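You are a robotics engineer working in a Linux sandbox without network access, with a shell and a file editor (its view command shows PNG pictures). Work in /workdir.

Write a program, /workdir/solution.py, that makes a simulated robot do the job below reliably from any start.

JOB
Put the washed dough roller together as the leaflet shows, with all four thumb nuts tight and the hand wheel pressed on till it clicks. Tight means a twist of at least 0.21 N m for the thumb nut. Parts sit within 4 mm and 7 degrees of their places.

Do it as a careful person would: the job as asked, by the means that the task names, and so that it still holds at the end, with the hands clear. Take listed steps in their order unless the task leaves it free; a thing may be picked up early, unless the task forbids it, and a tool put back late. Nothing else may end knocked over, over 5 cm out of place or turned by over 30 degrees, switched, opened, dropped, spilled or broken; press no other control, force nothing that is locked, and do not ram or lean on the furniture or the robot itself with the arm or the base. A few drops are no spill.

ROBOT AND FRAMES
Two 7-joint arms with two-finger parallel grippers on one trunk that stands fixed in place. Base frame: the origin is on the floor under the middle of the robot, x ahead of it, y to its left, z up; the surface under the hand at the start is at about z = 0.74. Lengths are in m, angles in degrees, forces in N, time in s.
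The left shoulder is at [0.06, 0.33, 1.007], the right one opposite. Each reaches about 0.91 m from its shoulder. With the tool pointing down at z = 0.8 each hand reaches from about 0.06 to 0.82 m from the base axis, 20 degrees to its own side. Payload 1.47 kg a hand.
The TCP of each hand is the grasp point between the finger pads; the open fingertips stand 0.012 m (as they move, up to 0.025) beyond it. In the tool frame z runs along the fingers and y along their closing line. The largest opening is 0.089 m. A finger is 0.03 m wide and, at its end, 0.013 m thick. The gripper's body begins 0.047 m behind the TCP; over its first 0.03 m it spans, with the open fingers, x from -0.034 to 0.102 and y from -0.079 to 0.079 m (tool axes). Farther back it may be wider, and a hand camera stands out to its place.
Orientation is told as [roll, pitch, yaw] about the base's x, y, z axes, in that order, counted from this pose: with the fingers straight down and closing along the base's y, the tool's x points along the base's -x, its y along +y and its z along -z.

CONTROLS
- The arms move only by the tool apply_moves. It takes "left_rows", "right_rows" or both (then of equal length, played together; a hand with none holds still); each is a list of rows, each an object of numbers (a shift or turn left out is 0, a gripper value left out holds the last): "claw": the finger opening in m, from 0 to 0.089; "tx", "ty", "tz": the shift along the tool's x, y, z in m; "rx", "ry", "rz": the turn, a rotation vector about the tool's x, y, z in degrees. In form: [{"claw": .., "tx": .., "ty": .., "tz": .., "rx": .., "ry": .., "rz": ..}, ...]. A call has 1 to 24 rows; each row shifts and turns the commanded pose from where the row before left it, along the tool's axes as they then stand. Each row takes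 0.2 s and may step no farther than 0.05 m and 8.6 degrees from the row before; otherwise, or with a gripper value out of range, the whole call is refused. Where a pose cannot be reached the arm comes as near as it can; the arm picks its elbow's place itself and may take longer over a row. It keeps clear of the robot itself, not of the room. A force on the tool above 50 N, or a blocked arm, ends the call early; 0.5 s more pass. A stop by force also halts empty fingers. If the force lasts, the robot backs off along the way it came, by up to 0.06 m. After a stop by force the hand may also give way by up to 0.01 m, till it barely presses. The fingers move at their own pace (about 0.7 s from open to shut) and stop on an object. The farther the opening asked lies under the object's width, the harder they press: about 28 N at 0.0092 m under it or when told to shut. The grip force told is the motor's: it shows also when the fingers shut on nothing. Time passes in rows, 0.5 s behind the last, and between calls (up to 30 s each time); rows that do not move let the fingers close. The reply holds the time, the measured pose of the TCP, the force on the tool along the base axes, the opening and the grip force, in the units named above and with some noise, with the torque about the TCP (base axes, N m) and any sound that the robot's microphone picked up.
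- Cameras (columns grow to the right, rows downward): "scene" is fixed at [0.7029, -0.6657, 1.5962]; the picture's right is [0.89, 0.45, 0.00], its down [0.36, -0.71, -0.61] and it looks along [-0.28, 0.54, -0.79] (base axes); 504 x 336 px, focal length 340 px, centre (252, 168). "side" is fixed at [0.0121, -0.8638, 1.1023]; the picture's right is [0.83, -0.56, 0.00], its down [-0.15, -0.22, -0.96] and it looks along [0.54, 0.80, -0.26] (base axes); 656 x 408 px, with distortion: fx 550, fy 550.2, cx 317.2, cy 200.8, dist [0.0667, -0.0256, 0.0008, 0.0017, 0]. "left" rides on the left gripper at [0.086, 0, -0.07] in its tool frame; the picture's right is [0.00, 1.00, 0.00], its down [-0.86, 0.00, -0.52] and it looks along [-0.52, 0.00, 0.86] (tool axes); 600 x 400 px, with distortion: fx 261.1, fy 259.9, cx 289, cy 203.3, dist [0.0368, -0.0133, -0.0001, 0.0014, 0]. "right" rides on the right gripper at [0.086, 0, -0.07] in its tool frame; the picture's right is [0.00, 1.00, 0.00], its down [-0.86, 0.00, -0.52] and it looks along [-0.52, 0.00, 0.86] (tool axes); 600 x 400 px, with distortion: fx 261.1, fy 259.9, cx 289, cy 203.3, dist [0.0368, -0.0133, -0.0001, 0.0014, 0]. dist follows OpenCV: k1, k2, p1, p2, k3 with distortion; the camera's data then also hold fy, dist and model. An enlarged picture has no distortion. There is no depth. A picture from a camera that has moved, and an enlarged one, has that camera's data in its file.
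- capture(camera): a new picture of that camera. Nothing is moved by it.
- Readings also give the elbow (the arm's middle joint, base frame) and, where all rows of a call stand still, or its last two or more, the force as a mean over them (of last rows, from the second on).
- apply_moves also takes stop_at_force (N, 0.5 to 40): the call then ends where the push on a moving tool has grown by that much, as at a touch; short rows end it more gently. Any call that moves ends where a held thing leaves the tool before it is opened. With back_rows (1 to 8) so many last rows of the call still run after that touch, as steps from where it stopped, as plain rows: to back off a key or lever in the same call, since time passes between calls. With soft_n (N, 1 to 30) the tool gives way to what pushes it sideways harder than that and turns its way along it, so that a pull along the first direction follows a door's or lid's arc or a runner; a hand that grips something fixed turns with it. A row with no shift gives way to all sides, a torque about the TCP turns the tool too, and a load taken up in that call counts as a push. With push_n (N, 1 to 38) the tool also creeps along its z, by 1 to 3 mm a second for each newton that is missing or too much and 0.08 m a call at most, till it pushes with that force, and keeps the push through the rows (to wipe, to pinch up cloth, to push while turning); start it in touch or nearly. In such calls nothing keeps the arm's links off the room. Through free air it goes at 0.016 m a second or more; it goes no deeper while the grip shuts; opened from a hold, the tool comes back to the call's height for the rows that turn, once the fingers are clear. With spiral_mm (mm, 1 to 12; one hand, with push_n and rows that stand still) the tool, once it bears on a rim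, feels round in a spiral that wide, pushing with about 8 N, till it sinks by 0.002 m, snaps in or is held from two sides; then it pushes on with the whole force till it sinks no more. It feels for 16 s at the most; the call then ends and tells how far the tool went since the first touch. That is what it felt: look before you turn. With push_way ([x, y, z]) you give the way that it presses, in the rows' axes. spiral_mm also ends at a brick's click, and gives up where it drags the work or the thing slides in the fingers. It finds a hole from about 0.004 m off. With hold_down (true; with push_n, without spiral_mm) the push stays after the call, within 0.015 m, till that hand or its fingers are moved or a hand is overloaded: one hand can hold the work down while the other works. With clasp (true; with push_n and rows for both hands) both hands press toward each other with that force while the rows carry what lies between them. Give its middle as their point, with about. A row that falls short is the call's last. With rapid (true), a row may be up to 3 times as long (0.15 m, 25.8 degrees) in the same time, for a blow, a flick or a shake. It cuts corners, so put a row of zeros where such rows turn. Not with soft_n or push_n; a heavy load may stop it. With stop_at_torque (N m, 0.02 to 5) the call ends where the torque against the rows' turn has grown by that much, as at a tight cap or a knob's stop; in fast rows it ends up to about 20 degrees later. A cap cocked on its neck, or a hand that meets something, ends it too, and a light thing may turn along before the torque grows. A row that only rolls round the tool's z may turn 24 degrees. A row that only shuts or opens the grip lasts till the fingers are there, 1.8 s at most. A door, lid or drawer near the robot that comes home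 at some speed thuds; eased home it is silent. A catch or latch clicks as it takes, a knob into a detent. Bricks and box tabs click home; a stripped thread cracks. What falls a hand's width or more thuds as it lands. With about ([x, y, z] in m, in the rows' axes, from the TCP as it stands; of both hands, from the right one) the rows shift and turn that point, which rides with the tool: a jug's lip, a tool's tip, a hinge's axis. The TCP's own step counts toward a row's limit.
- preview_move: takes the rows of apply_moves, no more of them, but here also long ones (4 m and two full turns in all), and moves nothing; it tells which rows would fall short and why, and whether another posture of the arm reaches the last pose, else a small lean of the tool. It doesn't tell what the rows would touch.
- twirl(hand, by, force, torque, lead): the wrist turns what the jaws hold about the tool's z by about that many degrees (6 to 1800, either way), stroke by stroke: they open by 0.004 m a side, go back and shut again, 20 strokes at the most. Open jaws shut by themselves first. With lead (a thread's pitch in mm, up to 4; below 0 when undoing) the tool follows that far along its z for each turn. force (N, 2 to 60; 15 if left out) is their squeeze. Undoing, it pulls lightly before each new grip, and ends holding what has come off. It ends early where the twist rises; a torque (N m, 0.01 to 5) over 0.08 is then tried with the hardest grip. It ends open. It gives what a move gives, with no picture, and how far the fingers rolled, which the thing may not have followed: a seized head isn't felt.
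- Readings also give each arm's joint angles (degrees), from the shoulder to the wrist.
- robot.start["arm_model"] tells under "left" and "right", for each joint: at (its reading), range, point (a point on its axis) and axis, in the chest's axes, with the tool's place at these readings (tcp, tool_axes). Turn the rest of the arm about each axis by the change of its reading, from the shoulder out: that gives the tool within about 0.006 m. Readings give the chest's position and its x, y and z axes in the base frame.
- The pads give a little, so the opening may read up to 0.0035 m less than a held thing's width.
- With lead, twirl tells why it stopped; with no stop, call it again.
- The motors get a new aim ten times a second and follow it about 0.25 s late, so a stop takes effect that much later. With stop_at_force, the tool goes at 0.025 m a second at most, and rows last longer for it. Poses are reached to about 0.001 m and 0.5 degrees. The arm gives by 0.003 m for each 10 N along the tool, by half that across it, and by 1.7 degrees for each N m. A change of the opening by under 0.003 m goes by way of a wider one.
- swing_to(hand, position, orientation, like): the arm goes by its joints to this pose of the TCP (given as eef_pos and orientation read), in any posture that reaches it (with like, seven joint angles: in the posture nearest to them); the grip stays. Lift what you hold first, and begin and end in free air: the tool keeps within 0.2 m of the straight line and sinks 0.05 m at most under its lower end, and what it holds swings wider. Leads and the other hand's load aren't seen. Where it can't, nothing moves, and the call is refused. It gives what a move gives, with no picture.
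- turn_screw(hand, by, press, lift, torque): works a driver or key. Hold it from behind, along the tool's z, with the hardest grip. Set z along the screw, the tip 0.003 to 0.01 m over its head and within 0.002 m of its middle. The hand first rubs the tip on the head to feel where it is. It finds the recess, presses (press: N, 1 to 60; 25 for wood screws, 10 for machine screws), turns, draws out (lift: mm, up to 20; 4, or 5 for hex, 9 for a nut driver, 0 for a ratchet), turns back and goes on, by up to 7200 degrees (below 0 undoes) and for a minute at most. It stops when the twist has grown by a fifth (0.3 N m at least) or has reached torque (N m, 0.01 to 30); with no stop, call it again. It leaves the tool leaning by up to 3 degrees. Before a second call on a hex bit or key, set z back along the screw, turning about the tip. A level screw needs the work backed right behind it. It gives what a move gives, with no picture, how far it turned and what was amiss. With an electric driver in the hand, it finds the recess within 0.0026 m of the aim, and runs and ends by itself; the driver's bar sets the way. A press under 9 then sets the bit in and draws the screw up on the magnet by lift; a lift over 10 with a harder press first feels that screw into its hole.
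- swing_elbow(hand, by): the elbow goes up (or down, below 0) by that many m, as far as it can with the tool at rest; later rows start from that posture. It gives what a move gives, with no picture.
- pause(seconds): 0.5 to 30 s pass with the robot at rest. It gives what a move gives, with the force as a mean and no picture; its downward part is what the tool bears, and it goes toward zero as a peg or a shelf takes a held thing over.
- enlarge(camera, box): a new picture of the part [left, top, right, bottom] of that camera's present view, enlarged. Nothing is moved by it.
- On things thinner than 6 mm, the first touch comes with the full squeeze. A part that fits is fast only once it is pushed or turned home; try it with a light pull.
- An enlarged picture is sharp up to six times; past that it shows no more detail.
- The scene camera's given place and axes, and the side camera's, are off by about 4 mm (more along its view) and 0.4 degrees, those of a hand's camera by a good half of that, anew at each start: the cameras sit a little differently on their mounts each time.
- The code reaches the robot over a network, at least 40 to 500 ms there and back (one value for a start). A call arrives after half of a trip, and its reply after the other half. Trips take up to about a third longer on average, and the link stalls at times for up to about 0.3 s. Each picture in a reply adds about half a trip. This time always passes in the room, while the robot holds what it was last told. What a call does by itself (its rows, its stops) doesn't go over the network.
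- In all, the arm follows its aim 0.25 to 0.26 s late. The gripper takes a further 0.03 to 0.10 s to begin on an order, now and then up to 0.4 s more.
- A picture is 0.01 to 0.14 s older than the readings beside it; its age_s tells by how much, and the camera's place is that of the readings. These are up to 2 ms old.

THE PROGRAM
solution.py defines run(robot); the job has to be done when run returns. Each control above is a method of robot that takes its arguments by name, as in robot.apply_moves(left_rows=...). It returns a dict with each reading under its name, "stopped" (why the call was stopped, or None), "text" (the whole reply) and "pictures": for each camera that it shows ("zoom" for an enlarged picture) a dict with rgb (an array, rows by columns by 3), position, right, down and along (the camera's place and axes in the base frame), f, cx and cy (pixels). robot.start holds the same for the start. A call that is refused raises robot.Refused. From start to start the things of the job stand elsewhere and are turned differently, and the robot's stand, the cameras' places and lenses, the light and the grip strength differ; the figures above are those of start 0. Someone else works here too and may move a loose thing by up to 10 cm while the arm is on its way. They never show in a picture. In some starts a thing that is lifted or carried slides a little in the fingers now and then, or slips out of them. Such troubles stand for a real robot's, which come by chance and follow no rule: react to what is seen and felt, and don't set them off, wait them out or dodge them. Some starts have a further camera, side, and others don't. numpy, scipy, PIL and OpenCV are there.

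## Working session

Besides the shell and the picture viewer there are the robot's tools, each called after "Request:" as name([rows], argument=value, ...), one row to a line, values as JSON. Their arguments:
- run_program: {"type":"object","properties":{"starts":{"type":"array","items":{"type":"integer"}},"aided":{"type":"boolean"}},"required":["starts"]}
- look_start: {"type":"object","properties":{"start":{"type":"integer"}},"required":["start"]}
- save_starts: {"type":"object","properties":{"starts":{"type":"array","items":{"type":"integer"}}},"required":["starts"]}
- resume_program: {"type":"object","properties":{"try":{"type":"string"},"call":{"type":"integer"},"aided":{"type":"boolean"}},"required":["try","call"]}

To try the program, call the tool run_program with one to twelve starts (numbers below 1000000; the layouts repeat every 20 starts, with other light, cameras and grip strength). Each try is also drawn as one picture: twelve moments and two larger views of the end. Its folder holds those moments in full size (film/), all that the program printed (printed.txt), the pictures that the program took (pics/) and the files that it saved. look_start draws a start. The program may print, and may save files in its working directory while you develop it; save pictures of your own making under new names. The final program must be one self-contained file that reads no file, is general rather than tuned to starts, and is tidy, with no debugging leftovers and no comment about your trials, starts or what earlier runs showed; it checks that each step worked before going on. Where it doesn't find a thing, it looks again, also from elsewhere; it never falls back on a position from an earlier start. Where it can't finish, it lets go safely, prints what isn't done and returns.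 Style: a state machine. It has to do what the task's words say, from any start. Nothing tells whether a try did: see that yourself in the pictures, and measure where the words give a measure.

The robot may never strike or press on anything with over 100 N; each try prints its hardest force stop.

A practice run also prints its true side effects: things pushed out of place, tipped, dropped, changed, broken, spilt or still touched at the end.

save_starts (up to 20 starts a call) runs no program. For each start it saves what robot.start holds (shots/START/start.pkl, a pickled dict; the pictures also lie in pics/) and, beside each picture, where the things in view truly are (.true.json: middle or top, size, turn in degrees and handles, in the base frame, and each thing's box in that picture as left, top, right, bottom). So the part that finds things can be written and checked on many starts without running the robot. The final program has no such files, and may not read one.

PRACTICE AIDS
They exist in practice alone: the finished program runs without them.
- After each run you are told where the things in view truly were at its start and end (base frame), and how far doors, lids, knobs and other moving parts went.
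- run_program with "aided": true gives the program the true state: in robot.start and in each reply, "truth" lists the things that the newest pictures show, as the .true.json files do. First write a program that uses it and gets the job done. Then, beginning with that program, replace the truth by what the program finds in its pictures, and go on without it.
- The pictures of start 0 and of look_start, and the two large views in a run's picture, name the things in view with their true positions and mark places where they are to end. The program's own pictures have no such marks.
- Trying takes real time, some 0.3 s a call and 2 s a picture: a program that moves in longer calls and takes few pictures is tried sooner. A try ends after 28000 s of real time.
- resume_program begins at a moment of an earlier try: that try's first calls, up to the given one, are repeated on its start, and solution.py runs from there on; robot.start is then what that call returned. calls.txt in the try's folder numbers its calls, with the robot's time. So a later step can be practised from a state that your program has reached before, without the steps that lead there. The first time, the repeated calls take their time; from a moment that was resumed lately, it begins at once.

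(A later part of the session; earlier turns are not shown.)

Request:
run_program(starts=[303,295,307,308,309,310,311,312])

```text
start 303: the program ran to its end; ended at 1583 s after 772 calls; force stops 0; side effects: none; picture: runs/039_start303/film.png
truly, at the start (base frame, m): roller base middle [0.473, -0.01, 0.821], turned 166.0 degrees; steel roller middle [0.381, 0.25, 0.769], turned -180.0 degrees; wooden roller middle [0.456, 0.26, 0.769], turned -180.0 degrees; side frame middle [0.56, -0.24, 0.81], turned -90.0 degrees; gap block middle [0.426, -0.218, 0.765], turned -179.0 degrees; top block middle [0.645, -0.351, 0.755], turned 24.0 degrees; top bar middle [0.615, 0.335, 0.761], turned -180.0 degrees; feed table middle [0.535, 0.341, 0.762], turned -90.0 degrees; side frame middle [0.56, -0.31, 0.81], turned -90.0 degrees; gap block middle [0.328, -0.299, 0.756], turned 126.0 degrees; top block middle [0.367, -0.145, 0.753], turned -102.0 degrees; top bar middle [0.615, 0.185, 0.761], turned -180.0 degrees; feed table middle [0.535, 0.179, 0.762], turned -90.0 degrees; hand wheel middle [0.561, -0.412, 0.775], turned 178.0 degrees; thumb nut middle [0.445, -0.449, 0.756], turned -44.0 degrees; thumb nut middle [0.556, -0.165, 0.747], turned -27.0 degrees
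truly, at the end (base frame, m): roller base middle [0.473, -0.011, 0.821], turned 166.0 degrees; steel roller middle [0.463, -0.009, 0.794], turned 76.0 degrees; wooden roller middle [0.474, -0.01, 0.841], turned -104.0 degrees; side frame middle [0.39, 0.01, 0.815], turned -14.0 degrees; gap block middle [0.391, 0.009, 0.818], turned 166.0 degrees; top block middle [0.556, -0.03, 0.862], turned 166.0 degrees; top bar middle [0.555, -0.032, 0.882], turned -14.0 degrees; feed table middle [0.486, 0.041, 0.817], turned 166.0 degrees; side frame middle [0.556, -0.031, 0.815], turned -14.0 degrees; gap block middle [0.556, -0.03, 0.818], turned 166.0 degrees; top block middle [0.391, 0.01, 0.862], turned -14.0 degrees; top bar middle [0.391, 0.009, 0.882], turned 166.0 degrees; feed table middle [0.459, -0.064, 0.817], turned 166.0 degrees; hand wheel middle [0.561, -0.412, 0.775], turned 178.0 degrees; thumb nut middle [0.547, -0.066, 0.894], turned -32.0 degrees; thumb nut middle [0.399, 0.045, 0.894], turned -70.0 degrees
Trouble in trying to bring it before its seat: the thumb nut cannot be brought home in this grip
Trouble in trying to put the part on the table: the thumb nut cannot be brought home in this grip
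Trouble in trying to choose the next part and look at it closely: the thumb nut is not where it was seen
Trouble in trying to choose the next part and look at it closely: there is no good look at the thumb nut
Trouble in trying to choose the next part and look at it closely: there is no good look at the thumb nut
Trouble in trying to choose the next part and look at it closely: the thumb nut is not where it was seen
Trouble in trying to choose the next part and look at it closely: the thumb nut is not where it was seen
Trouble in trying to choose the next part and look at it closely: there is no good look at the thumb nut
Trouble in trying to choose the next part and look at it closely: the thumb nut is not where it was seen
Trouble in trying to choose the next part and look at it closely: the thumb nut is not where it was seen
Trouble in trying to choose the next part and look at it closely: the thumb nut is not where it was seen
Trouble in trying to choose the next part and look at it closely: the thumb nut is not where it was seen
Trouble in trying to choose the next part and look at it closely: the thumb nut is not where it was seen
Not done: 1 x thumb nut
Not done: 1 x hand wheel
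sim 1583 s, real 2698 s, cpu 83 s, 772 calls, 275 MB

start 295: the program ran to its end; ended at 1092 s after 557 calls; force stops 0; side effects: none; picture: runs/039_start295/film.png
truly, at the start (base frame, m): roller base middle [0.383, 0.183, 0.821], turned -157.0 degrees; steel roller middle [0.334, 0.467, 0.769], turned 178.0 degrees; wooden roller middle [0.409, 0.475, 0.769], turned 178.0 degrees; side frame middle [0.51, -0.04, 0.81], turned -90.0 degrees; gap block middle [0.411, -0.273, 0.765], turned -10.0 degrees; top block middle [0.453, -0.176, 0.762], turned 171.0 degrees; top bar middle [0.571, 0.544, 0.761], turned 178.0 degrees; feed table middle [0.499, 0.568, 0.762], turned -106.0 degrees; side frame middle [0.51, -0.11, 0.81], turned -90.0 degrees; gap block middle [0.405, -0.059, 0.765], turned -74.0 degrees; top block middle [0.284, -0.224, 0.754], turned -96.0 degrees; top bar middle [0.566, 0.395, 0.761], turned 178.0 degrees; feed table middle [0.485, 0.391, 0.762], turned -92.0 degrees; hand wheel middle [0.511, -0.212, 0.775], turned 178.0 degrees; thumb nut middle [0.652, -0.204, 0.747], turned -48.0 degrees; thumb nut middle [0.3, -0.319, 0.747], turned -38.0 degrees
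truly, at the end (base frame, m): roller base middle [0.383, 0.183, 0.821], turned -157.0 degrees; steel roller middle [0.374, 0.18, 0.794], turned 113.0 degrees; wooden roller middle [0.384, 0.183, 0.841], turned 113.0 degrees; side frame middle [0.304, 0.15, 0.815], turned -157.0 degrees; gap block middle [0.462, 0.217, 0.818], turned 23.0 degrees; top block middle [0.304, 0.15, 0.862], turned -157.0 degrees; top bar middle [0.461, 0.216, 0.882], turned 23.0 degrees; feed table middle [0.362, 0.233, 0.817], turned -157.0 degrees; side frame middle [0.461, 0.216, 0.815], turned -157.0 degrees; gap block middle [0.304, 0.151, 0.818], turned 23.0 degrees; top block middle [0.462, 0.216, 0.862], turned -157.0 degrees; top bar middle [0.304, 0.15, 0.882], turned 23.0 degrees; feed table middle [0.403, 0.132, 0.817], turned -157.0 degrees; hand wheel middle [0.269, 0.135, 0.794], turned -67.0 degrees; thumb nut middle [0.291, 0.183, 0.894], turned 24.0 degrees; thumb nut middle [0.447, 0.249, 0.894], turned 7.0 degrees
The dough roller is put together.
sim 1092 s, real 2142 s, cpu 59 s, 557 calls, 229 MB

start 307: the program ran to its end; ended at 1272 s after 690 calls; force stops 0; side effects: none; picture: runs/039_start307/film.png
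truly, at the start (base frame, m): roller base middle [0.463, 0.06, 0.821], turned -89.0 degrees; steel roller middle [0.381, 0.35, 0.769], turned -180.0 degrees; wooden roller middle [0.456, 0.36, 0.769], turned -180.0 degrees; side frame middle [0.56, -0.14, 0.81], turned -90.0 degrees; gap block middle [0.582, -0.027, 0.756], turned -46.0 degrees; top block middle [0.457, -0.137, 0.762], turned 142.0 degrees; top bar middle [0.615, 0.435, 0.761], turned -180.0 degrees; feed table middle [0.535, 0.441, 0.762], turned -90.0 degrees; side frame middle [0.56, -0.21, 0.81], turned -90.0 degrees; gap block middle [0.605, 0.048, 0.756], turned 87.0 degrees; top block middle [0.398, -0.419, 0.753], turned -38.0 degrees; top bar middle [0.615, 0.285, 0.761], turned -180.0 degrees; feed table middle [0.345, 0.142, 0.758], turned 91.0 degrees; hand wheel middle [0.561, -0.312, 0.775], turned 178.0 degrees; thumb nut middle [0.325, -0.168, 0.747], turned -64.0 degrees; thumb nut middle [0.345, -0.04, 0.747], turned 34.0 degrees
truly, at the end (base frame, m): roller base middle [0.463, 0.06, 0.821], turned -89.0 degrees; steel roller middle [0.463, 0.05, 0.794], turned -179.0 degrees; wooden roller middle [0.463, 0.06, 0.841], turned 1.0 degrees; side frame middle [0.465, -0.025, 0.815], turned -89.0 degrees; gap block middle [0.465, -0.025, 0.818], turned -89.0 degrees; top block middle [0.462, 0.145, 0.862], turned -89.0 degrees; top bar middle [0.465, -0.026, 0.882], turned 90.0 degrees; feed table middle [0.517, 0.06, 0.817], turned -89.0 degrees; side frame middle [0.462, 0.144, 0.815], turned -89.0 degrees; gap block middle [0.462, 0.145, 0.818], turned 91.0 degrees; top block middle [0.465, -0.025, 0.862], turned -89.0 degrees; top bar middle [0.463, 0.145, 0.882], turned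 -89.0 degrees; feed table middle [0.41, 0.06, 0.817], turned 91.0 degrees; hand wheel middle [0.464, -0.065, 0.794], turned 180.0 degrees; thumb nut middle [0.428, -0.026, 0.894], turned -33.0 degrees; thumb nut middle [0.5, -0.025, 0.894], turned -5.0 degrees
Trouble in trying to bring it before its seat: the side frame has left the fingers
Trouble in trying to see that the part sits right: the side frame is not in its seat
Trouble in trying to take the part: the feed table has left the fingers
The dough roller is put together.
sim 1272 s, real 2458 s, cpu 114 s, 690 calls, 256 MB

start 308: the program ran to its end; ended at 1115 s after 598 calls; force stops 0; side effects: none; picture: runs/039_start308/film.png
truly, at the start (base frame, m): roller base middle [0.469, 0.095, 0.821], turned -131.0 degrees; steel roller middle [0.331, 0.4, 0.769], turned -180.0 degrees; wooden roller middle [0.406, 0.41, 0.769], turned -180.0 degrees; side frame middle [0.51, -0.09, 0.81], turned -90.0 degrees; gap block middle [0.28, -0.221, 0.757], turned -100.0 degrees; top block middle [0.625, -0.129, 0.753], turned -168.0 degrees; top bar middle [0.565, 0.485, 0.761], turned -180.0 degrees; feed table middle [0.485, 0.491, 0.762], turned -90.0 degrees; side frame middle [0.51, -0.16, 0.81], turned -90.0 degrees; gap block middle [0.396, -0.208, 0.765], turned 104.0 degrees; top block middle [0.544, -0.198, 0.762], turned -87.0 degrees; top bar middle [0.565, 0.335, 0.761], turned -180.0 degrees; feed table middle [0.485, 0.329, 0.762], turned -90.0 degrees; hand wheel middle [0.511, -0.262, 0.775], turned 178.0 degrees; thumb nut middle [0.674, -0.141, 0.747], turned 90.0 degrees; thumb nut middle [0.299, -0.039, 0.747], turned -5.0 degrees
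truly, at the end (base frame, m): roller base middle [0.469, 0.095, 0.821], turned -131.0 degrees; steel roller middle [0.464, 0.088, 0.794], turned 139.0 degrees; wooden roller middle [0.47, 0.096, 0.841], turned 139.0 degrees; side frame middle [0.413, 0.032, 0.815], turned -131.0 degrees; gap block middle [0.526, 0.16, 0.818], turned -131.0 degrees; top block middle [0.412, 0.032, 0.862], turned 49.0 degrees; top bar middle [0.525, 0.158, 0.882], turned 49.0 degrees; feed table middle [0.429, 0.13, 0.817], turned -131.0 degrees; side frame middle [0.525, 0.159, 0.815], turned -131.0 degrees; gap block middle [0.413, 0.032, 0.818], turned 49.0 degrees; top block middle [0.525, 0.16, 0.862], turned -131.0 degrees; top bar middle [0.414, 0.031, 0.882], turned 49.0 degrees; feed table middle [0.509, 0.06, 0.817], turned -131.0 degrees; hand wheel middle [0.388, 0.002, 0.794], turned -41.0 degrees; thumb nut middle [0.552, 0.136, 0.894], turned 26.0 degrees; thumb nut middle [0.44, 0.008, 0.894], turned -61.0 degrees
The dough roller is put together.
sim 1115 s, real 2135 s, cpu 61 s, 598 calls, 230 MB

start 309: the program ran to its end; ended at 1415 s after 703 calls; force stops 0; side effects: none; picture: runs/039_start309/film.png
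truly, at the start (base frame, m): roller base middle [0.414, 0.099, 0.821], turned 90.0 degrees; steel roller middle [0.333, 0.408, 0.769], turned 174.0 degrees; wooden roller middle [0.409, 0.41, 0.769], turned 174.0 degrees; side frame middle [0.51, -0.09, 0.81], turned -90.0 degrees; gap block middle [0.311, -0.298, 0.765], turned 165.0 degrees; top block middle [0.389, -0.173, 0.762], turned -25.0 degrees; top bar middle [0.576, 0.468, 0.761], turned 174.0 degrees; feed table middle [0.497, 0.482, 0.762], turned -96.0 degrees; side frame middle [0.51, -0.16, 0.81], turned -90.0 degrees; gap block middle [0.367, -0.293, 0.765], turned 130.0 degrees; top block middle [0.293, -0.371, 0.753], turned 70.0 degrees; top bar middle [0.559, 0.318, 0.761], turned 174.0 degrees; feed table middle [0.575, 0.103, 0.753], turned 112.0 degrees; hand wheel middle [0.511, -0.262, 0.775], turned 178.0 degrees; thumb nut middle [0.425, -0.362, 0.747], turned 71.0 degrees; thumb nut middle [0.659, -0.122, 0.747], turned 149.0 degrees
truly, at the end (base frame, m): roller base middle [0.414, 0.099, 0.821], turned 90.0 degrees; steel roller middle [0.415, 0.09, 0.794], turned 180.0 degrees; wooden roller middle [0.414, 0.1, 0.841], turned 0.0 degrees; side frame middle [0.414, 0.184, 0.815], turned -90.0 degrees; gap block middle [0.415, 0.185, 0.818], turned -90.0 degrees; top block middle [0.415, 0.015, 0.862], turned -90.0 degrees; top bar middle [0.414, 0.014, 0.882], turned 90.0 degrees; feed table middle [0.468, 0.099, 0.817], turned -90.0 degrees; side frame middle [0.415, 0.015, 0.815], turned -90.0 degrees; gap block middle [0.415, 0.016, 0.818], turned 90.0 degrees; top block middle [0.415, 0.185, 0.862], turned 90.0 degrees; top bar middle [0.414, 0.185, 0.882], turned 90.0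 degrees; feed table middle [0.359, 0.1, 0.817], turned 90.0 degrees; hand wheel middle [0.415, -0.025, 0.794], turned 177.0 degrees; thumb nut middle [0.45, 0.184, 0.894], turned -166.0 degrees; thumb nut middle [0.378, 0.014, 0.894], turned 83.0 degrees
Trouble in trying to take the part: the fingers did not close on the gap block as they should
Trouble in trying to take the part: the fingers met something on their way to the top block
The dough roller is put together.
sim 1415 s, real 2624 s, cpu 75 s, 703 calls, 255 MB

start 310: the program ran to its end; ended at 1313 s after 635 calls; force stops 0; side effects: none; picture: runs/039_start310/film.png
truly, at the start (base frame, m): roller base middle [0.576, -0.01, 0.821], turned -91.0 degrees; steel roller middle [0.482, 0.302, 0.769], turned -175.0 degrees; wooden roller middle [0.556, 0.319, 0.769], turned -175.0 degrees; side frame middle [0.66, -0.19, 0.81], turned -90.0 degrees; gap block middle [0.77, -0.053, 0.756], turned -115.0 degrees; top block middle [0.671, -0.417, 0.762], turned 76.0 degrees; top bar middle [0.708, 0.407, 0.761], turned -175.0 degrees; feed table middle [0.606, 0.474, 0.762], turned -177.0 degrees; side frame middle [0.66, -0.26, 0.81], turned -90.0 degrees; gap block middle [0.572, -0.46, 0.754], turned 111.0 degrees; top block middle [0.563, -0.188, 0.762], turned -55.0 degrees; top bar middle [0.721, 0.258, 0.761], turned -175.0 degrees; feed table middle [0.642, 0.245, 0.762], turned -85.0 degrees; hand wheel middle [0.661, -0.362, 0.775], turned 178.0 degrees; thumb nut middle [0.441, -0.197, 0.749], turned -155.0 degrees; thumb nut middle [0.471, -0.394, 0.756], turned -104.0 degrees
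truly, at the end (base frame, m): roller base middle [0.576, -0.01, 0.821], turned -91.0 degrees; steel roller middle [0.576, -0.019, 0.794], turned 179.0 degrees; wooden roller middle [0.576, -0.009, 0.841], turned 179.0 degrees; side frame middle [0.575, -0.094, 0.815], turned -91.0 degrees; gap block middle [0.574, -0.094, 0.818], turned -91.0 degrees; top block middle [0.576, 0.076, 0.862], turned 90.0 degrees; top bar middle [0.574, -0.094, 0.882], turned 89.0 degrees; feed table middle [0.63, -0.011, 0.817], turned 89.0 degrees; side frame middle [0.576, 0.075, 0.815], turned -90.0 degrees; gap block middle [0.576, 0.076, 0.818], turned -91.0 degrees; top block middle [0.575, -0.094, 0.862], turned -91.0 degrees; top bar middle [0.577, 0.075, 0.882], turned -91.0 degrees; feed table middle [0.522, -0.01, 0.817], turned -91.0 degrees; hand wheel middle [0.574, -0.134, 0.794], turned 0.0 degrees; thumb nut middle [0.611, -0.095, 0.894], turned -89.0 degrees; thumb nut middle [0.613, 0.075, 0.894], turned -118.0 degrees
The dough roller is put together.
sim 1313 s, real 2365 s, cpu 100 s, 635 calls, 293 MB

start 311: the program ran to its end; ended at 993 s after 535 calls; force stops 0; side effects: none; picture: runs/039_start311/film.png
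truly, at the start (base frame, m): roller base middle [0.508, -0.039, 0.821], turned -174.0 degrees; steel roller middle [0.381, 0.3, 0.769], turned -180.0 degrees; wooden roller middle [0.456, 0.31, 0.769], turned -180.0 degrees; side frame middle [0.555, -0.177, 0.81], turned -91.0 degrees; gap block middle [0.523, -0.462, 0.756], turned -42.0 degrees; top block middle [0.587, -0.424, 0.758], turned -140.0 degrees; top bar middle [0.615, 0.385, 0.761], turned -180.0 degrees; feed table middle [0.712, 0.39, 0.753], turned 79.0 degrees; side frame middle [0.554, -0.247, 0.81], turned -91.0 degrees; gap block middle [0.363, -0.461, 0.756], turned 109.0 degrees; top block middle [0.665, -0.29, 0.753], turned -169.0 degrees; top bar middle [0.615, 0.235, 0.761], turned -180.0 degrees; feed table middle [0.535, 0.229, 0.762], turned -90.0 degrees; hand wheel middle [0.552, -0.349, 0.775], turned 177.0 degrees; thumb nut middle [0.449, -0.221, 0.756], turned 102.0 degrees; thumb nut middle [0.388, -0.159, 0.756], turned 6.0 degrees
truly, at the end (base frame, m): roller base middle [0.507, -0.039, 0.821], turned -174.0 degrees; steel roller middle [0.499, -0.04, 0.794], turned 96.0 degrees; wooden roller middle [0.509, -0.038, 0.841], turned -83.0 degrees; side frame middle [0.424, -0.049, 0.815], turned 6.0 degrees; gap block middle [0.424, -0.048, 0.818], turned 6.0 degrees; top block middle [0.593, -0.029, 0.862], turned 6.0 degrees; top bar middle [0.592, -0.03, 0.882], turned 6.0 degrees; feed table middle [0.502, 0.014, 0.817], turned 7.0 degrees; side frame middle [0.593, -0.029, 0.815], turned 6.0 degrees; gap block middle [0.593, -0.029, 0.818], turned -174.0 degrees; top block middle [0.424, -0.049, 0.862], turned 6.0 degrees; top bar middle [0.424, -0.049, 0.882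], turned -174.0 degrees; feed table middle [0.513, -0.093, 0.817], turned -173.0 degrees; hand wheel middle [0.385, -0.053, 0.794], turned -83.0 degrees; thumb nut middle [0.588, 0.006, 0.894], turned 87.0 degrees; thumb nut middle [0.427, -0.084, 0.894], turned -2.0 degrees
The dough roller is put together.
sim 993 s, real 1989 s, cpu 45 s, 535 calls, 233 MB

start 312: the program ran to its end; ended at 1205 s after 583 calls; force stops 0; side effects: none; picture: runs/039_start312/film.png
truly, at the start (base frame, m): roller base middle [0.528, 0.113, 0.821], turned -156.0 degrees; steel roller middle [0.381, 0.4, 0.769], turned -180.0 degrees; wooden roller middle [0.456, 0.41, 0.769], turned -180.0 degrees; side frame middle [0.56, -0.09, 0.81], turned -90.0 degrees; gap block middle [0.342, 0.058, 0.756], turned -37.0 degrees; top block middle [0.415, -0.285, 0.762], turned 176.0 degrees; top bar middle [0.615, 0.485, 0.761], turned -180.0 degrees; feed table middle [0.765, 0.479, 0.753], turned 30.0 degrees; side frame middle [0.56, -0.16, 0.81], turned -90.0 degrees; gap block middle [0.647, -0.047, 0.757], turned 151.0 degrees; top block middle [0.321, -0.241, 0.753], turned 132.0 degrees; top bar middle [0.615, 0.335, 0.761], turned -180.0 degrees; feed table middle [0.535, 0.329, 0.762], turned -90.0 degrees; hand wheel middle [0.561, -0.262, 0.775], turned 178.0 degrees; thumb nut middle [0.384, -0.029, 0.747], turned -166.0 degrees; thumb nut middle [0.34, -0.359, 0.747], turned -108.0 degrees
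truly, at the end (base frame, m): roller base middle [0.528, 0.113, 0.821], turned -156.0 degrees; steel roller middle [0.519, 0.109, 0.794], turned 114.0 degrees; wooden roller middle [0.529, 0.113, 0.841], turned 114.0 degrees; side frame middle [0.45, 0.079, 0.815], turned -156.0 degrees; gap block middle [0.45, 0.08, 0.818], turned 24.0 degrees; top block middle [0.606, 0.147, 0.862], turned -156.0 degrees; top bar middle [0.605, 0.147, 0.882], turned 24.0 degrees; feed table middle [0.551, 0.064, 0.817], turned 24.0 degrees; side frame middle [0.605, 0.147, 0.815], turned -156.0 degrees; gap block middle [0.606, 0.148, 0.818], turned 24.0 degrees; top block middle [0.45, 0.079, 0.862], turned -156.0 degrees; top bar middle [0.45, 0.079, 0.882], turned 24.0 degrees; feed table middle [0.507, 0.162, 0.817], turned -156.0 degrees; hand wheel middle [0.414, 0.064, 0.794], turned 113.0 degrees; thumb nut middle [0.62, 0.115, 0.894], turned -115.0 degrees; thumb nut middle [0.591, 0.181, 0.894], turned -88.0 degrees
The dough roller is put together.
sim 1205 s, real 2282 s, cpu 61 s, 583 calls, 232 MB
```

```bash
cd /workdir && for d in runs/039*; do echo $d $(grep -c leant $d/log.txt) $(grep -c REFUSED $d/log.txt); done; grep -n "Trouble" runs/039_start303/log.txt | head -20; ls runs/039_start303 runs/039_start303/pics | head -30
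```

```text
runs/039_start295 0 0
runs/039_start303 0 0
runs/039_start307 0 0
runs/039_start308 0 0
runs/039_start309 0 0
runs/039_start310 0 0
runs/039_start311 0 0
runs/039_start312 0 0
547:  791.0  1368 #397 TROUBLE carry Trouble('the thumb nut cannot be brought home in this grip')
549:  791.0  1369 #397 TROUBLE set_down Trouble('the thumb nut cannot be brought home in this grip')
690: 1088.0  2009 #518 TROUBLE choose Trouble('the thumb nut is not where it was seen')
709: 1134.4  2069 #541 TROUBLE choose Trouble('there is no good look at the thumb nut')
727: 1176.7  2127 #563 TROUBLE choose Trouble('there is no good look at the thumb nut')
749: 1222.7  2195 #589 TROUBLE choose Trouble('the thumb nut is not where it was seen')
771: 1272.1  2267 #615 TROUBLE choose Trouble('the thumb nut is not where it was seen')
789: 1313.9  2326 #637 TROUBLE choose Trouble('there is no good look at the thumb nut')
812: 1368.4  2401 #664 TROUBLE choose Trouble('the thumb nut is not where it was seen')
834: 1421.5  2474 #690 TROUBLE choose Trouble('the thumb nut is not where it was seen')
857: 1475.2  2548 #717 TROUBLE choose Trouble('the thumb nut is not where it was seen')
880: 1528.1  2626 #744 TROUBLE choose Trouble('the thumb nut is not where it was seen')
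902: 1576.9  2692 #770 TROUBLE choose Trouble('the thumb nut is not where it was seen')
runs/039_start303:
calls.txt
film
film.png
log.txt
pics
printed.txt
rec.pkl
solution.py

runs/039_start303/pics:
000_left.json
000_left.png
000_right.json
000_right.png
000_scene.json
000_scene.png
000_side.json
000_side.png
006_left.json
006_left.png
009_left.json
009_left.png
011_left.json
011_left.png
014_left.json
014_left.png
016_left.json
016_left.png
020_right.json
```

View /workdir/runs/039_start303/film.png

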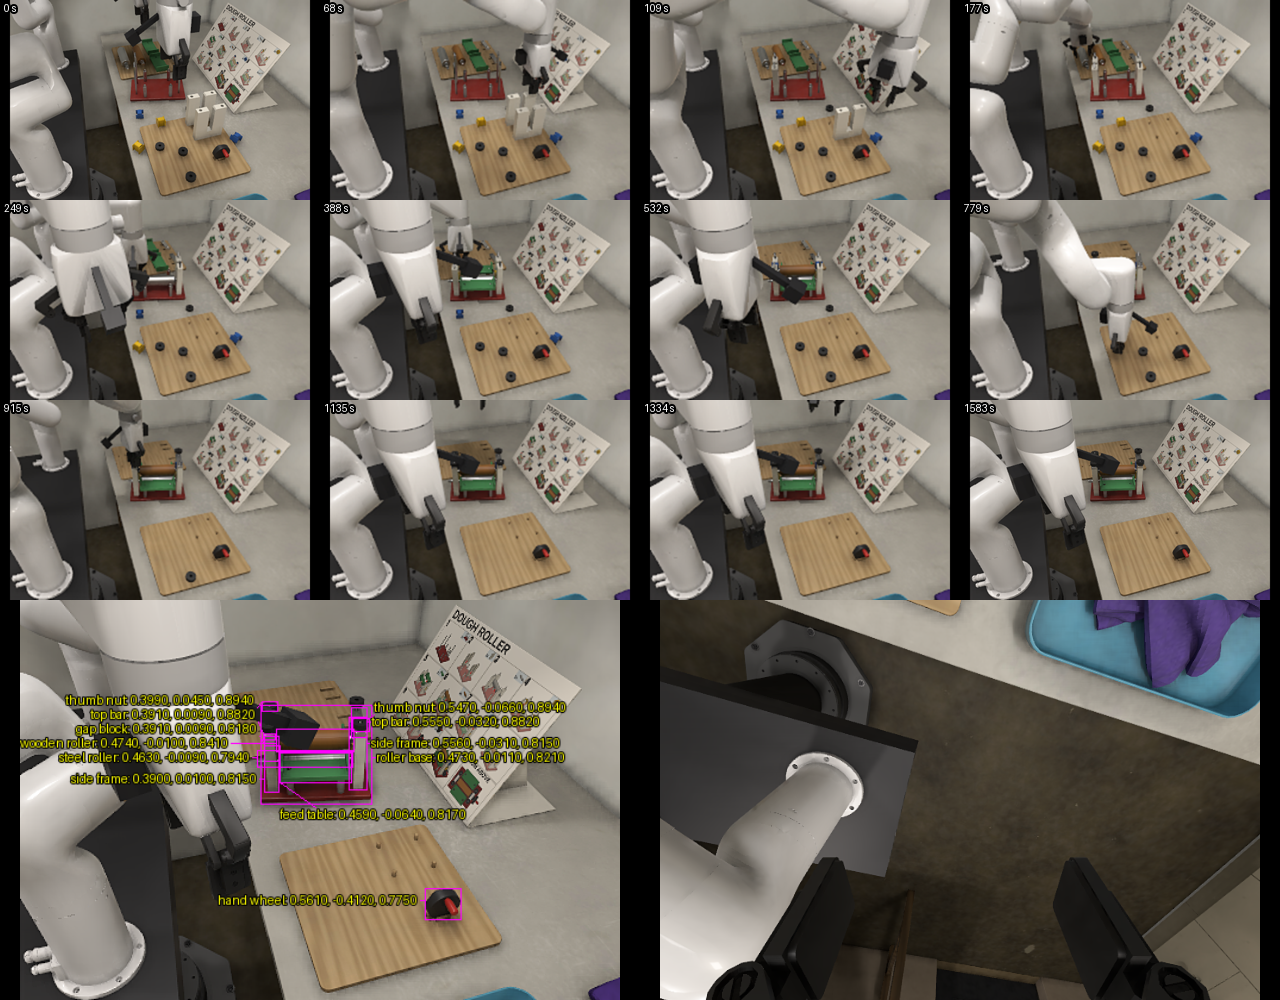

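```bash
cd /workdir && sed -n 505,575p runs/039_start303/log.txt | cut -c1-230
```

```text
  713.4  1185 #366      r 14r {'stop_at_torque': 0.12} p[399.1  44.4 918.6] o[-0.3 -0.1 79.7] F[ 3.3 -0.7  0.3] T[0.01, -0.07, 0.0] w30.1 e[ 12.3 -25.4 128.7] 
  717.4  1192 #367      r 14r  p[399.2  45.2 918. ] o[ 0.2  0.  17. ] F[-0.8 -0.3 -0.1] T[0.01, -0.05, -0.02] w37.9 e[ 13.6 -26.3 128.4] 
  721.4  1209 #368      r 14r {'stop_at_torque': 0.12} p[399.3  45.1 916.7] o[-0.2 -0.2 79.5] F[ 2.  -0.6  0.1] T[-0.02, 0.07, 0.04] w29.9 e[ 12.2 -25.1 128.7] 
  725.3  1215 #369      r 14r  p[398.9  45.4 917.2] o[ 0.2  0.1 16.7] F[ 0.3  0.5 -0.8] T[0.01, 0.02, 0.0] w38.0 e[ 13.9 -26.6 128.5] 
  729.4  1233 #370      r 14r {'stop_at_torque': 0.12} p[399.3  45.  916.2] o[-0.3 -0.1 79.9] F[ 2.7 -1.1  2.6] T[-0.06, -0.02, 0.0] w30.0 e[ 12.5 -25.1 128.7] 
  733.5  1240 #371      r 14r  p[399.2  45.4 915.9] o[ 0.1  0.  17.6] F[-0.5  0.4  0.4] T[0.02, 0.01, -0.02] w38.0 e[ 13.5 -26.4 128.8] 
  737.3  1258 #372      r 14r {'stop_at_torque': 0.12} p[399.3  45.1 914.9] o[-0.2 -0.1 79.7] F[ 3.3 -0.2  0.3] T[0.02, -0.03, 0.03] w29.8 e[ 12.2 -25.4 128.7] 
  741.6  1267 #373      r 14r  p[398.4  44.8 914.1] o[ 0.1 -0.1 17.2] F[ 0.1  0.  -0.7] T[0.01, 0.02, -0.02] w37.6 e[ 13.7 -26.5 128.7] 
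  743.1  1269 #374      r 3r  p[398.6  44.6 915.8] o[ 0.1 -0.1 17.3] F[ 0.2 -0.   0.2] T[-0.03, 0.0, -0.02] w37.6 e[ 13.7 -26.5 128.7] 
  746.8  1285 #375      r 14r {'stop_at_torque': 0.12} p[400.2  44.4 914.6] o[  0.1   0.1 137.7] F[0.3 0.5 0.1] T[-0.01, 0.07, -0.14] w29.0 e[ 12.4 -25.2 128.3] stopped in row 13 (right hand): the torque grew by the amount asked; 
  758.8  1320 #376      r 0r {'hand': 'right', 'by': 360, 'force': 15, 'torque': 0.3, 'lead': 1.25} p[399.8  44.5 914.6] o[  0.1   0.1 125.3] F[-0.3  0.2  0.1] T[0.01, 0.0, 0.01] w44.2 e[ 12.4 -25.2 128.3] fingers rolled: 1.0 stro
  758.8  1320 #376 RELEASE thumb nut
  761.0  1322 #377      r 7r  p[400.7  44.9 944.1] o[  0.1   0.1 125.3] F[-0.3  0.1  0.1] T[-0.02, 0.0, 0.01] w44.2 e[ 12.2 -25.5 128.8] 
  761.0  1322 #377 CHECK thumb nut
  762.7  1324 #378      r 0r {'hand': 'right', 'position': [0.3528561566908913, 0.07420610500825481, 1.1128095210072126], 'orientation': [0.0, -1.2722218725854067e-14, 147.84806943848173], 'like': [54.076608876973445, 5.0396709675
  765.6  1328 #380      r 0r {'hand': 'right', 'position': [0.2661666243098001, 0.08718586120711186, 1.0836259742255039], 'orientation': [0.0, 0.0, -132.15193056151827], 'like': [63.70386315716557, -2.6214715535670745, 1.987846675
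  765.6  1330 #381   fit check thumb nut v[77, 78] sup 0.64 n 164 d[0.1 0.2 0.3] r[-0. -0. -0.] 
  765.6  1330 #381   fit check thumb nut v[77, 78] sup 0.65 n 164 d[0.2 0.2 0.3] r[-0.1 -0.6 -0.3] 
  765.6  1330 #381 CHOOSE thumb nut
  768.4  1332 #382      r 0r {'hand': 'right', 'position': [0.3361541044638337, -0.2536220963572457, 0.9674674068426116], 'orientation': [0.0, -1.2722218725854067e-14, -177.70040903457877], 'like': [15.468605085669287, -37.3249356
  770.6  1335 #384      r 0r {'hand': 'right', 'position': [0.2707856905026732, -0.3816218840871609, 0.9456744570169205], 'orientation': [0.0, -1.2722218725854067e-14, 142.29959096542123], 'like': [-13.74838666901826, -54.87730480
  770.6  1336 #385   fit either_way_up thumb nut v[79, 80] sup 0.40 n 215 d[ 0.   0.1 -0.1] r[-0.9  0.5  0.2] 
  770.6  1336 #385   orient thumb nut v[79, 80] sup 0.66/0.61 n 169 d[-1.  -1.1 -0.4] z[-0.1  0.1 10. ]  0.2s
  770.6  1336 #385 PLAN thumb nut
  770.6  1337 #386   plan right cost 0.0 grip p[ 0.   0.  28.2] z[ 0.  0. -1.] w0.03 open 0.048 pick 0.0 goal [-85. -36. 147.] 0.0s
  770.6  1337 #386 PICK thumb nut
  773.6  1339 #387      r 0r {'hand': 'right', 'position': [0.3934150165854211, -0.31826141784001455, 0.8318152105360468], 'orientation': [-0.4106627542367593, -0.6183963375796014, 149.16556474174797], 'like': [1.7225211134114833,
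  775.3  1341 #388      r 1r  p[ 393.7 -317.9  832.1] o[ -0.2  -0.7 149.1] F[-0.1  0.1 -0.1] T[-0.02, 0.03, 0.03] w48.4 e[  4.9 -32.9 130.5] 
  775.3  1342 #389   fit pick thumb nut v[81, 79, 80] sup 0.68 n 253 d[-0.1 -0.1  0.3] r[-0.3  0.2  1.1] 
  775.3  1342 #389   fit pick thumb nut v[81] sup 0.75 n 84 d[-0.  -0.1  0.2] r[ 0.1 -0.1  0. ] 
  778.9  1345 #390      r 8r {'stop_at_force': 5} p[ 392.8 -318.1  785.4] o[ -0.2  -0.7 150.1] F[-0.  -0.2 -0.3] T[-0.01, 0.0, 0.0] w48.4 e[  9.4 -32.7 130.2] 
  780.9  1348 #391      r 6r {'stop_at_force': 5} p[ 393.9 -318.3  776.6] o[ -0.2  -0.7 150.1] F[ 0.  0. -0.] T[0.05, -0.01, 0.01] w48.4 e[ 10.7 -32.8 129.8] 
  782.5  1350 #392      r 1r  p[ 394.4 -317.9  776.2] o[  0.1  -0.6 150.5] F[ 0.  -0.   0.3] T[-0.03, 0.02, 0.0] w29.0 e[ 10.8 -32.9 129.7] 
  784.5  1353 #393      r 6r  p[ 393.1 -316.7  800.9] o[  0.1  -0.6 150.5] F[-0.1  0.   0.3] T[0.01, 0.02, -0.01] w29.0 e[  8.2 -32.8 130.2] 
  784.5  1353 #393 CARRY thumb nut
  786.2  1357 #394      r 0r {'hand': 'right', 'position': [0.472316876594015, -0.168679993424536, 0.8314615390355193], 'orientation': [-0.1036791501460978, -0.3106907460922899, 178.41673239238517], 'like': [21.295384313666094, 7.
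  788.3  1361 #395      r 6r  p[ 472.1 -169.4  949.5] o[ -0.1  -0.4 178.4] F[-0.4 -0.1  0.4] T[-0.04, -0.02, -0.02] w29.0 e[  9.1 -31.9 130.3] 
  791.0  1366 #396      r 0r {'hand': 'right', 'position': [0.5647365659536991, 0.004010014246838689, 0.9516332961797616], 'orientation': [0.0, 0.0, -149.01496641459696], 'like': [33.494790617858065, 27.279610038258614, -5.0441609
  791.0  1368 #397   fit measure thumb nut v[82] sup 0.32 n 83 d[ 1.5  0.8 -1.9] r[-0.4  0.7 -0. ] 
  791.0  1368 #397   fit measure thumb nut v[82] sup 0.74 n 83 d[0.1 0.1 4.9] r[ 0.1 -0.4  0. ] 
  791.0  1368 #397   fit measure base v[82] sup 0.59 n 55 d[ 0.  -0.2 -0. ] r[ 0.  0. -0.] 
  791.0  1368 #397   fit measure base v[82] sup 0.53 n 54 d[-0.3  1.  -0. ] r[ 0.   0.  -0.9] 
  791.0  1368 #397 TROUBLE carry Trouble('the thumb nut cannot be brought home in this grip')
  791.0  1368 #397 SET_DOWN thumb nut
  791.0  1369 #397 TROUBLE set_down Trouble('the thumb nut cannot be brought home in this grip')
  791.0  1369 #397 RECOVER thumb nut
  795.7  1377 #398      r 24r {'stop_at_force': 3} p[564.9   4.  917.2] o[   0.     0.1 -149. ] F[ 1.8  2.7 -0.2] T[-0.01, -0.02, -0.01] w28.8 e[ 21.5 -22.9 124.1] stopped in row 11 (right hand): the force on the tool changed by a
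  797.8  1381 #399      r 1r  p[563.9   4.3 917.4] o[   0.     0.1 -149. ] F[0.1 0.3 0.4] T[-0.01, -0.01, 0.01] w41.7 e[ 21.5 -22.9 124.1] 
  800.6  1384 #400      r 10r  p[ 565.1    3.5 1010. ] o[   0.     0.1 -149. ] F[-0.  -0.2 -0. ] T[0.0, -0.01, 0.02] w41.7 e[ 21.  -23.6 124.5] 
  800.6  1384 #400 SURVEY thumb nut
  803.6  1388 #401      r 0r {'hand': 'right', 'position': [0.6080833822101099, -0.30298498619442027, 1.0477559581436808], 'orientation': [0.0, -7.999999999999998, -80.0], 'like': [6.1803852407741235, 13.288290054582252, -4.969616
  805.0  1389 #402      r 1r  p[ 608.5 -303.  1048. ] o[  0.1  -7.9 -80.1] F[ 0.2 -0.  -0.1] T[0.0, 0.01, 0.04] w88.5 e[ 17.8 -31.8 128.2] 
  807.7  1393 #404      r 0r {'hand': 'right', 'position': [0.40366469068918553, -0.3999986792454508, 1.0547496462123396], 'orientation': [0.0, 7.999999999999986, -149.99999999999997], 'like': [-15.097379452369049, -29.98905117274
  812.1  1398 #406      r 0r {'hand': 'right', 'position': [0.39881809175321364, -0.12852035888423768, 1.055305474002727], 'orientation': [1.2722218725854067e-14, 4.999999999999981, 120.00000000000001], 'like': [33.65532586953682,
  814.5  1402 #408      r 0r {'hand': 'right', 'position': [0.5577787390840977, -0.029759011161628973, 1.055305474002727], 'orientation': [0.0, 4.999999999999995, 160.0], 'like': [32.67808747543587, 18.28270543677686, 1.1728295387
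  819.1  1407 #410      r 0r {'hand': 'right', 'position': [0.6021967649817136, -0.08168027102094601, 1.0422192374278645], 'orientation': [0.0, -12.000000000000018, -49.99999999999999], 'like': [29.144312710324673, 21.828714604252
  822.3  1411 #412      r 0r {'hand': 'right', 'position': [0.24, -0.5, 1.08], 'orientation': [0.0, -1.2722218725854067e-14, -163.3634229583833], 'like': [-43.35482230416663, -45.27582265372761, -4.4478069373591364e-14, 135.505235
  825.9  1414 #413      l 0r {'hand': 'left', 'position': [0.6080833822101099, 0.28185001815930777, 1.0477559581436808], 'orientation': [0.0, -7.999999999999998, 80.0], 'like': [8.390836043734472, 13.877411423625192, -8.9204619581
  827.4  1415 #414      l 1r  p[ 608.3  281.6 1048.2] o[ 0.1 -8.  79.8] F[-0.1 -0.   0.3] T[-0.04, 0.02, 0.02] w88.5 e[ 17.9  31.4 127.7] 
  830.1  1419 #416      l 0r {'hand': 'left', 'position': [0.40366469068918553, 0.3788637112103383, 1.0547496462123396], 'orientation': [0.0, 7.999999999999986, 150.0], 'like': [-11.475094286467773, -31.008332177597037, 1.40143190
  834.5  1425 #418      l 0r {'hand': 'left', 'position': [0.3988180917532137, 0.10738539084912511, 1.055305474002727], 'orientation': [0.0, 4.999999999999981, -120.00000000000001], 'like': [36.13537157162109, -14.02388210221881, 
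  837.0  1428 #420      l 0r {'hand': 'left', 'position': [0.5577787390840977, 0.008624043126516424, 1.055305474002727], 'orientation': [0.0, 4.999999999999981, -160.0], 'like': [34.45082946835079, 20.96426111771384, -8.2495637050
  841.6  1433 #422      l 0r {'hand': 'left', 'position': [0.6021967649817136, 0.06054530298583344, 1.0422192374278645], 'orientation': [0.0, -12.000000000000018, 49.99999999999999], 'like': [30.98055809857874, 24.59041606566742, 
  841.6  1435 #423   fit find_base base v10 sup 0.47 n 532 d[0. 0. 0.] r[ 0.   0.  -0.1] 
  841.6  1436 #423   scene [('base', [473, -11, 746]), ('hand wheel', [560, -401, 775]), ('thumb nut', [458, -355, 756]), ('thumb nut', [446, -445, 756]), ('thumb nut', [374, -551, 798])] front 0.3015
  841.6  1436 #423 CHOOSE thumb nut
  846.3  1441 #424      l 0r {'hand': 'left', 'position': [0.24, 0.4394721150017276, 1.08], 'orientation': [0.0, 0.0, 151.30706426928086], 'like': [-31.299461175704238, -52.82143755963882, 5.754816126773052e-14, 138.90886534758775
  848.8  1443 #425      r 0r {'hand': 'right', 'position': [0.4132835234895267, -0.38720937217820534, 0.9748580037986293], 'orientation': [0.0, 0.0, -143.5309804116888], 'like': [-9.192803031104486, -21.96270947630905, -7.25564036
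  851.6  1447 #427      r 0r {'hand': 'right', 'position': [0.39167849188930204, -0.477835769632021, 0.9456744570169205], 'orientation': [0.0, -1.2722218725854067e-14, 176.4690195883112], 'like': [-24.017796457999758, -19.20496635
  851.6  1449 #428   fit either_way_up thumb nut v[93, 94] sup 0.43 n 210 d[-0.   0.1 -0.2] r[-0.9  1.7  0.1] 
  851.6  1449 #428   orient thumb nut v[93, 94] sup 0.65/0.60 n 163 d[-1.5 -3.2  0.3] z[-0.3  0.2 10. ]  0.2s
```

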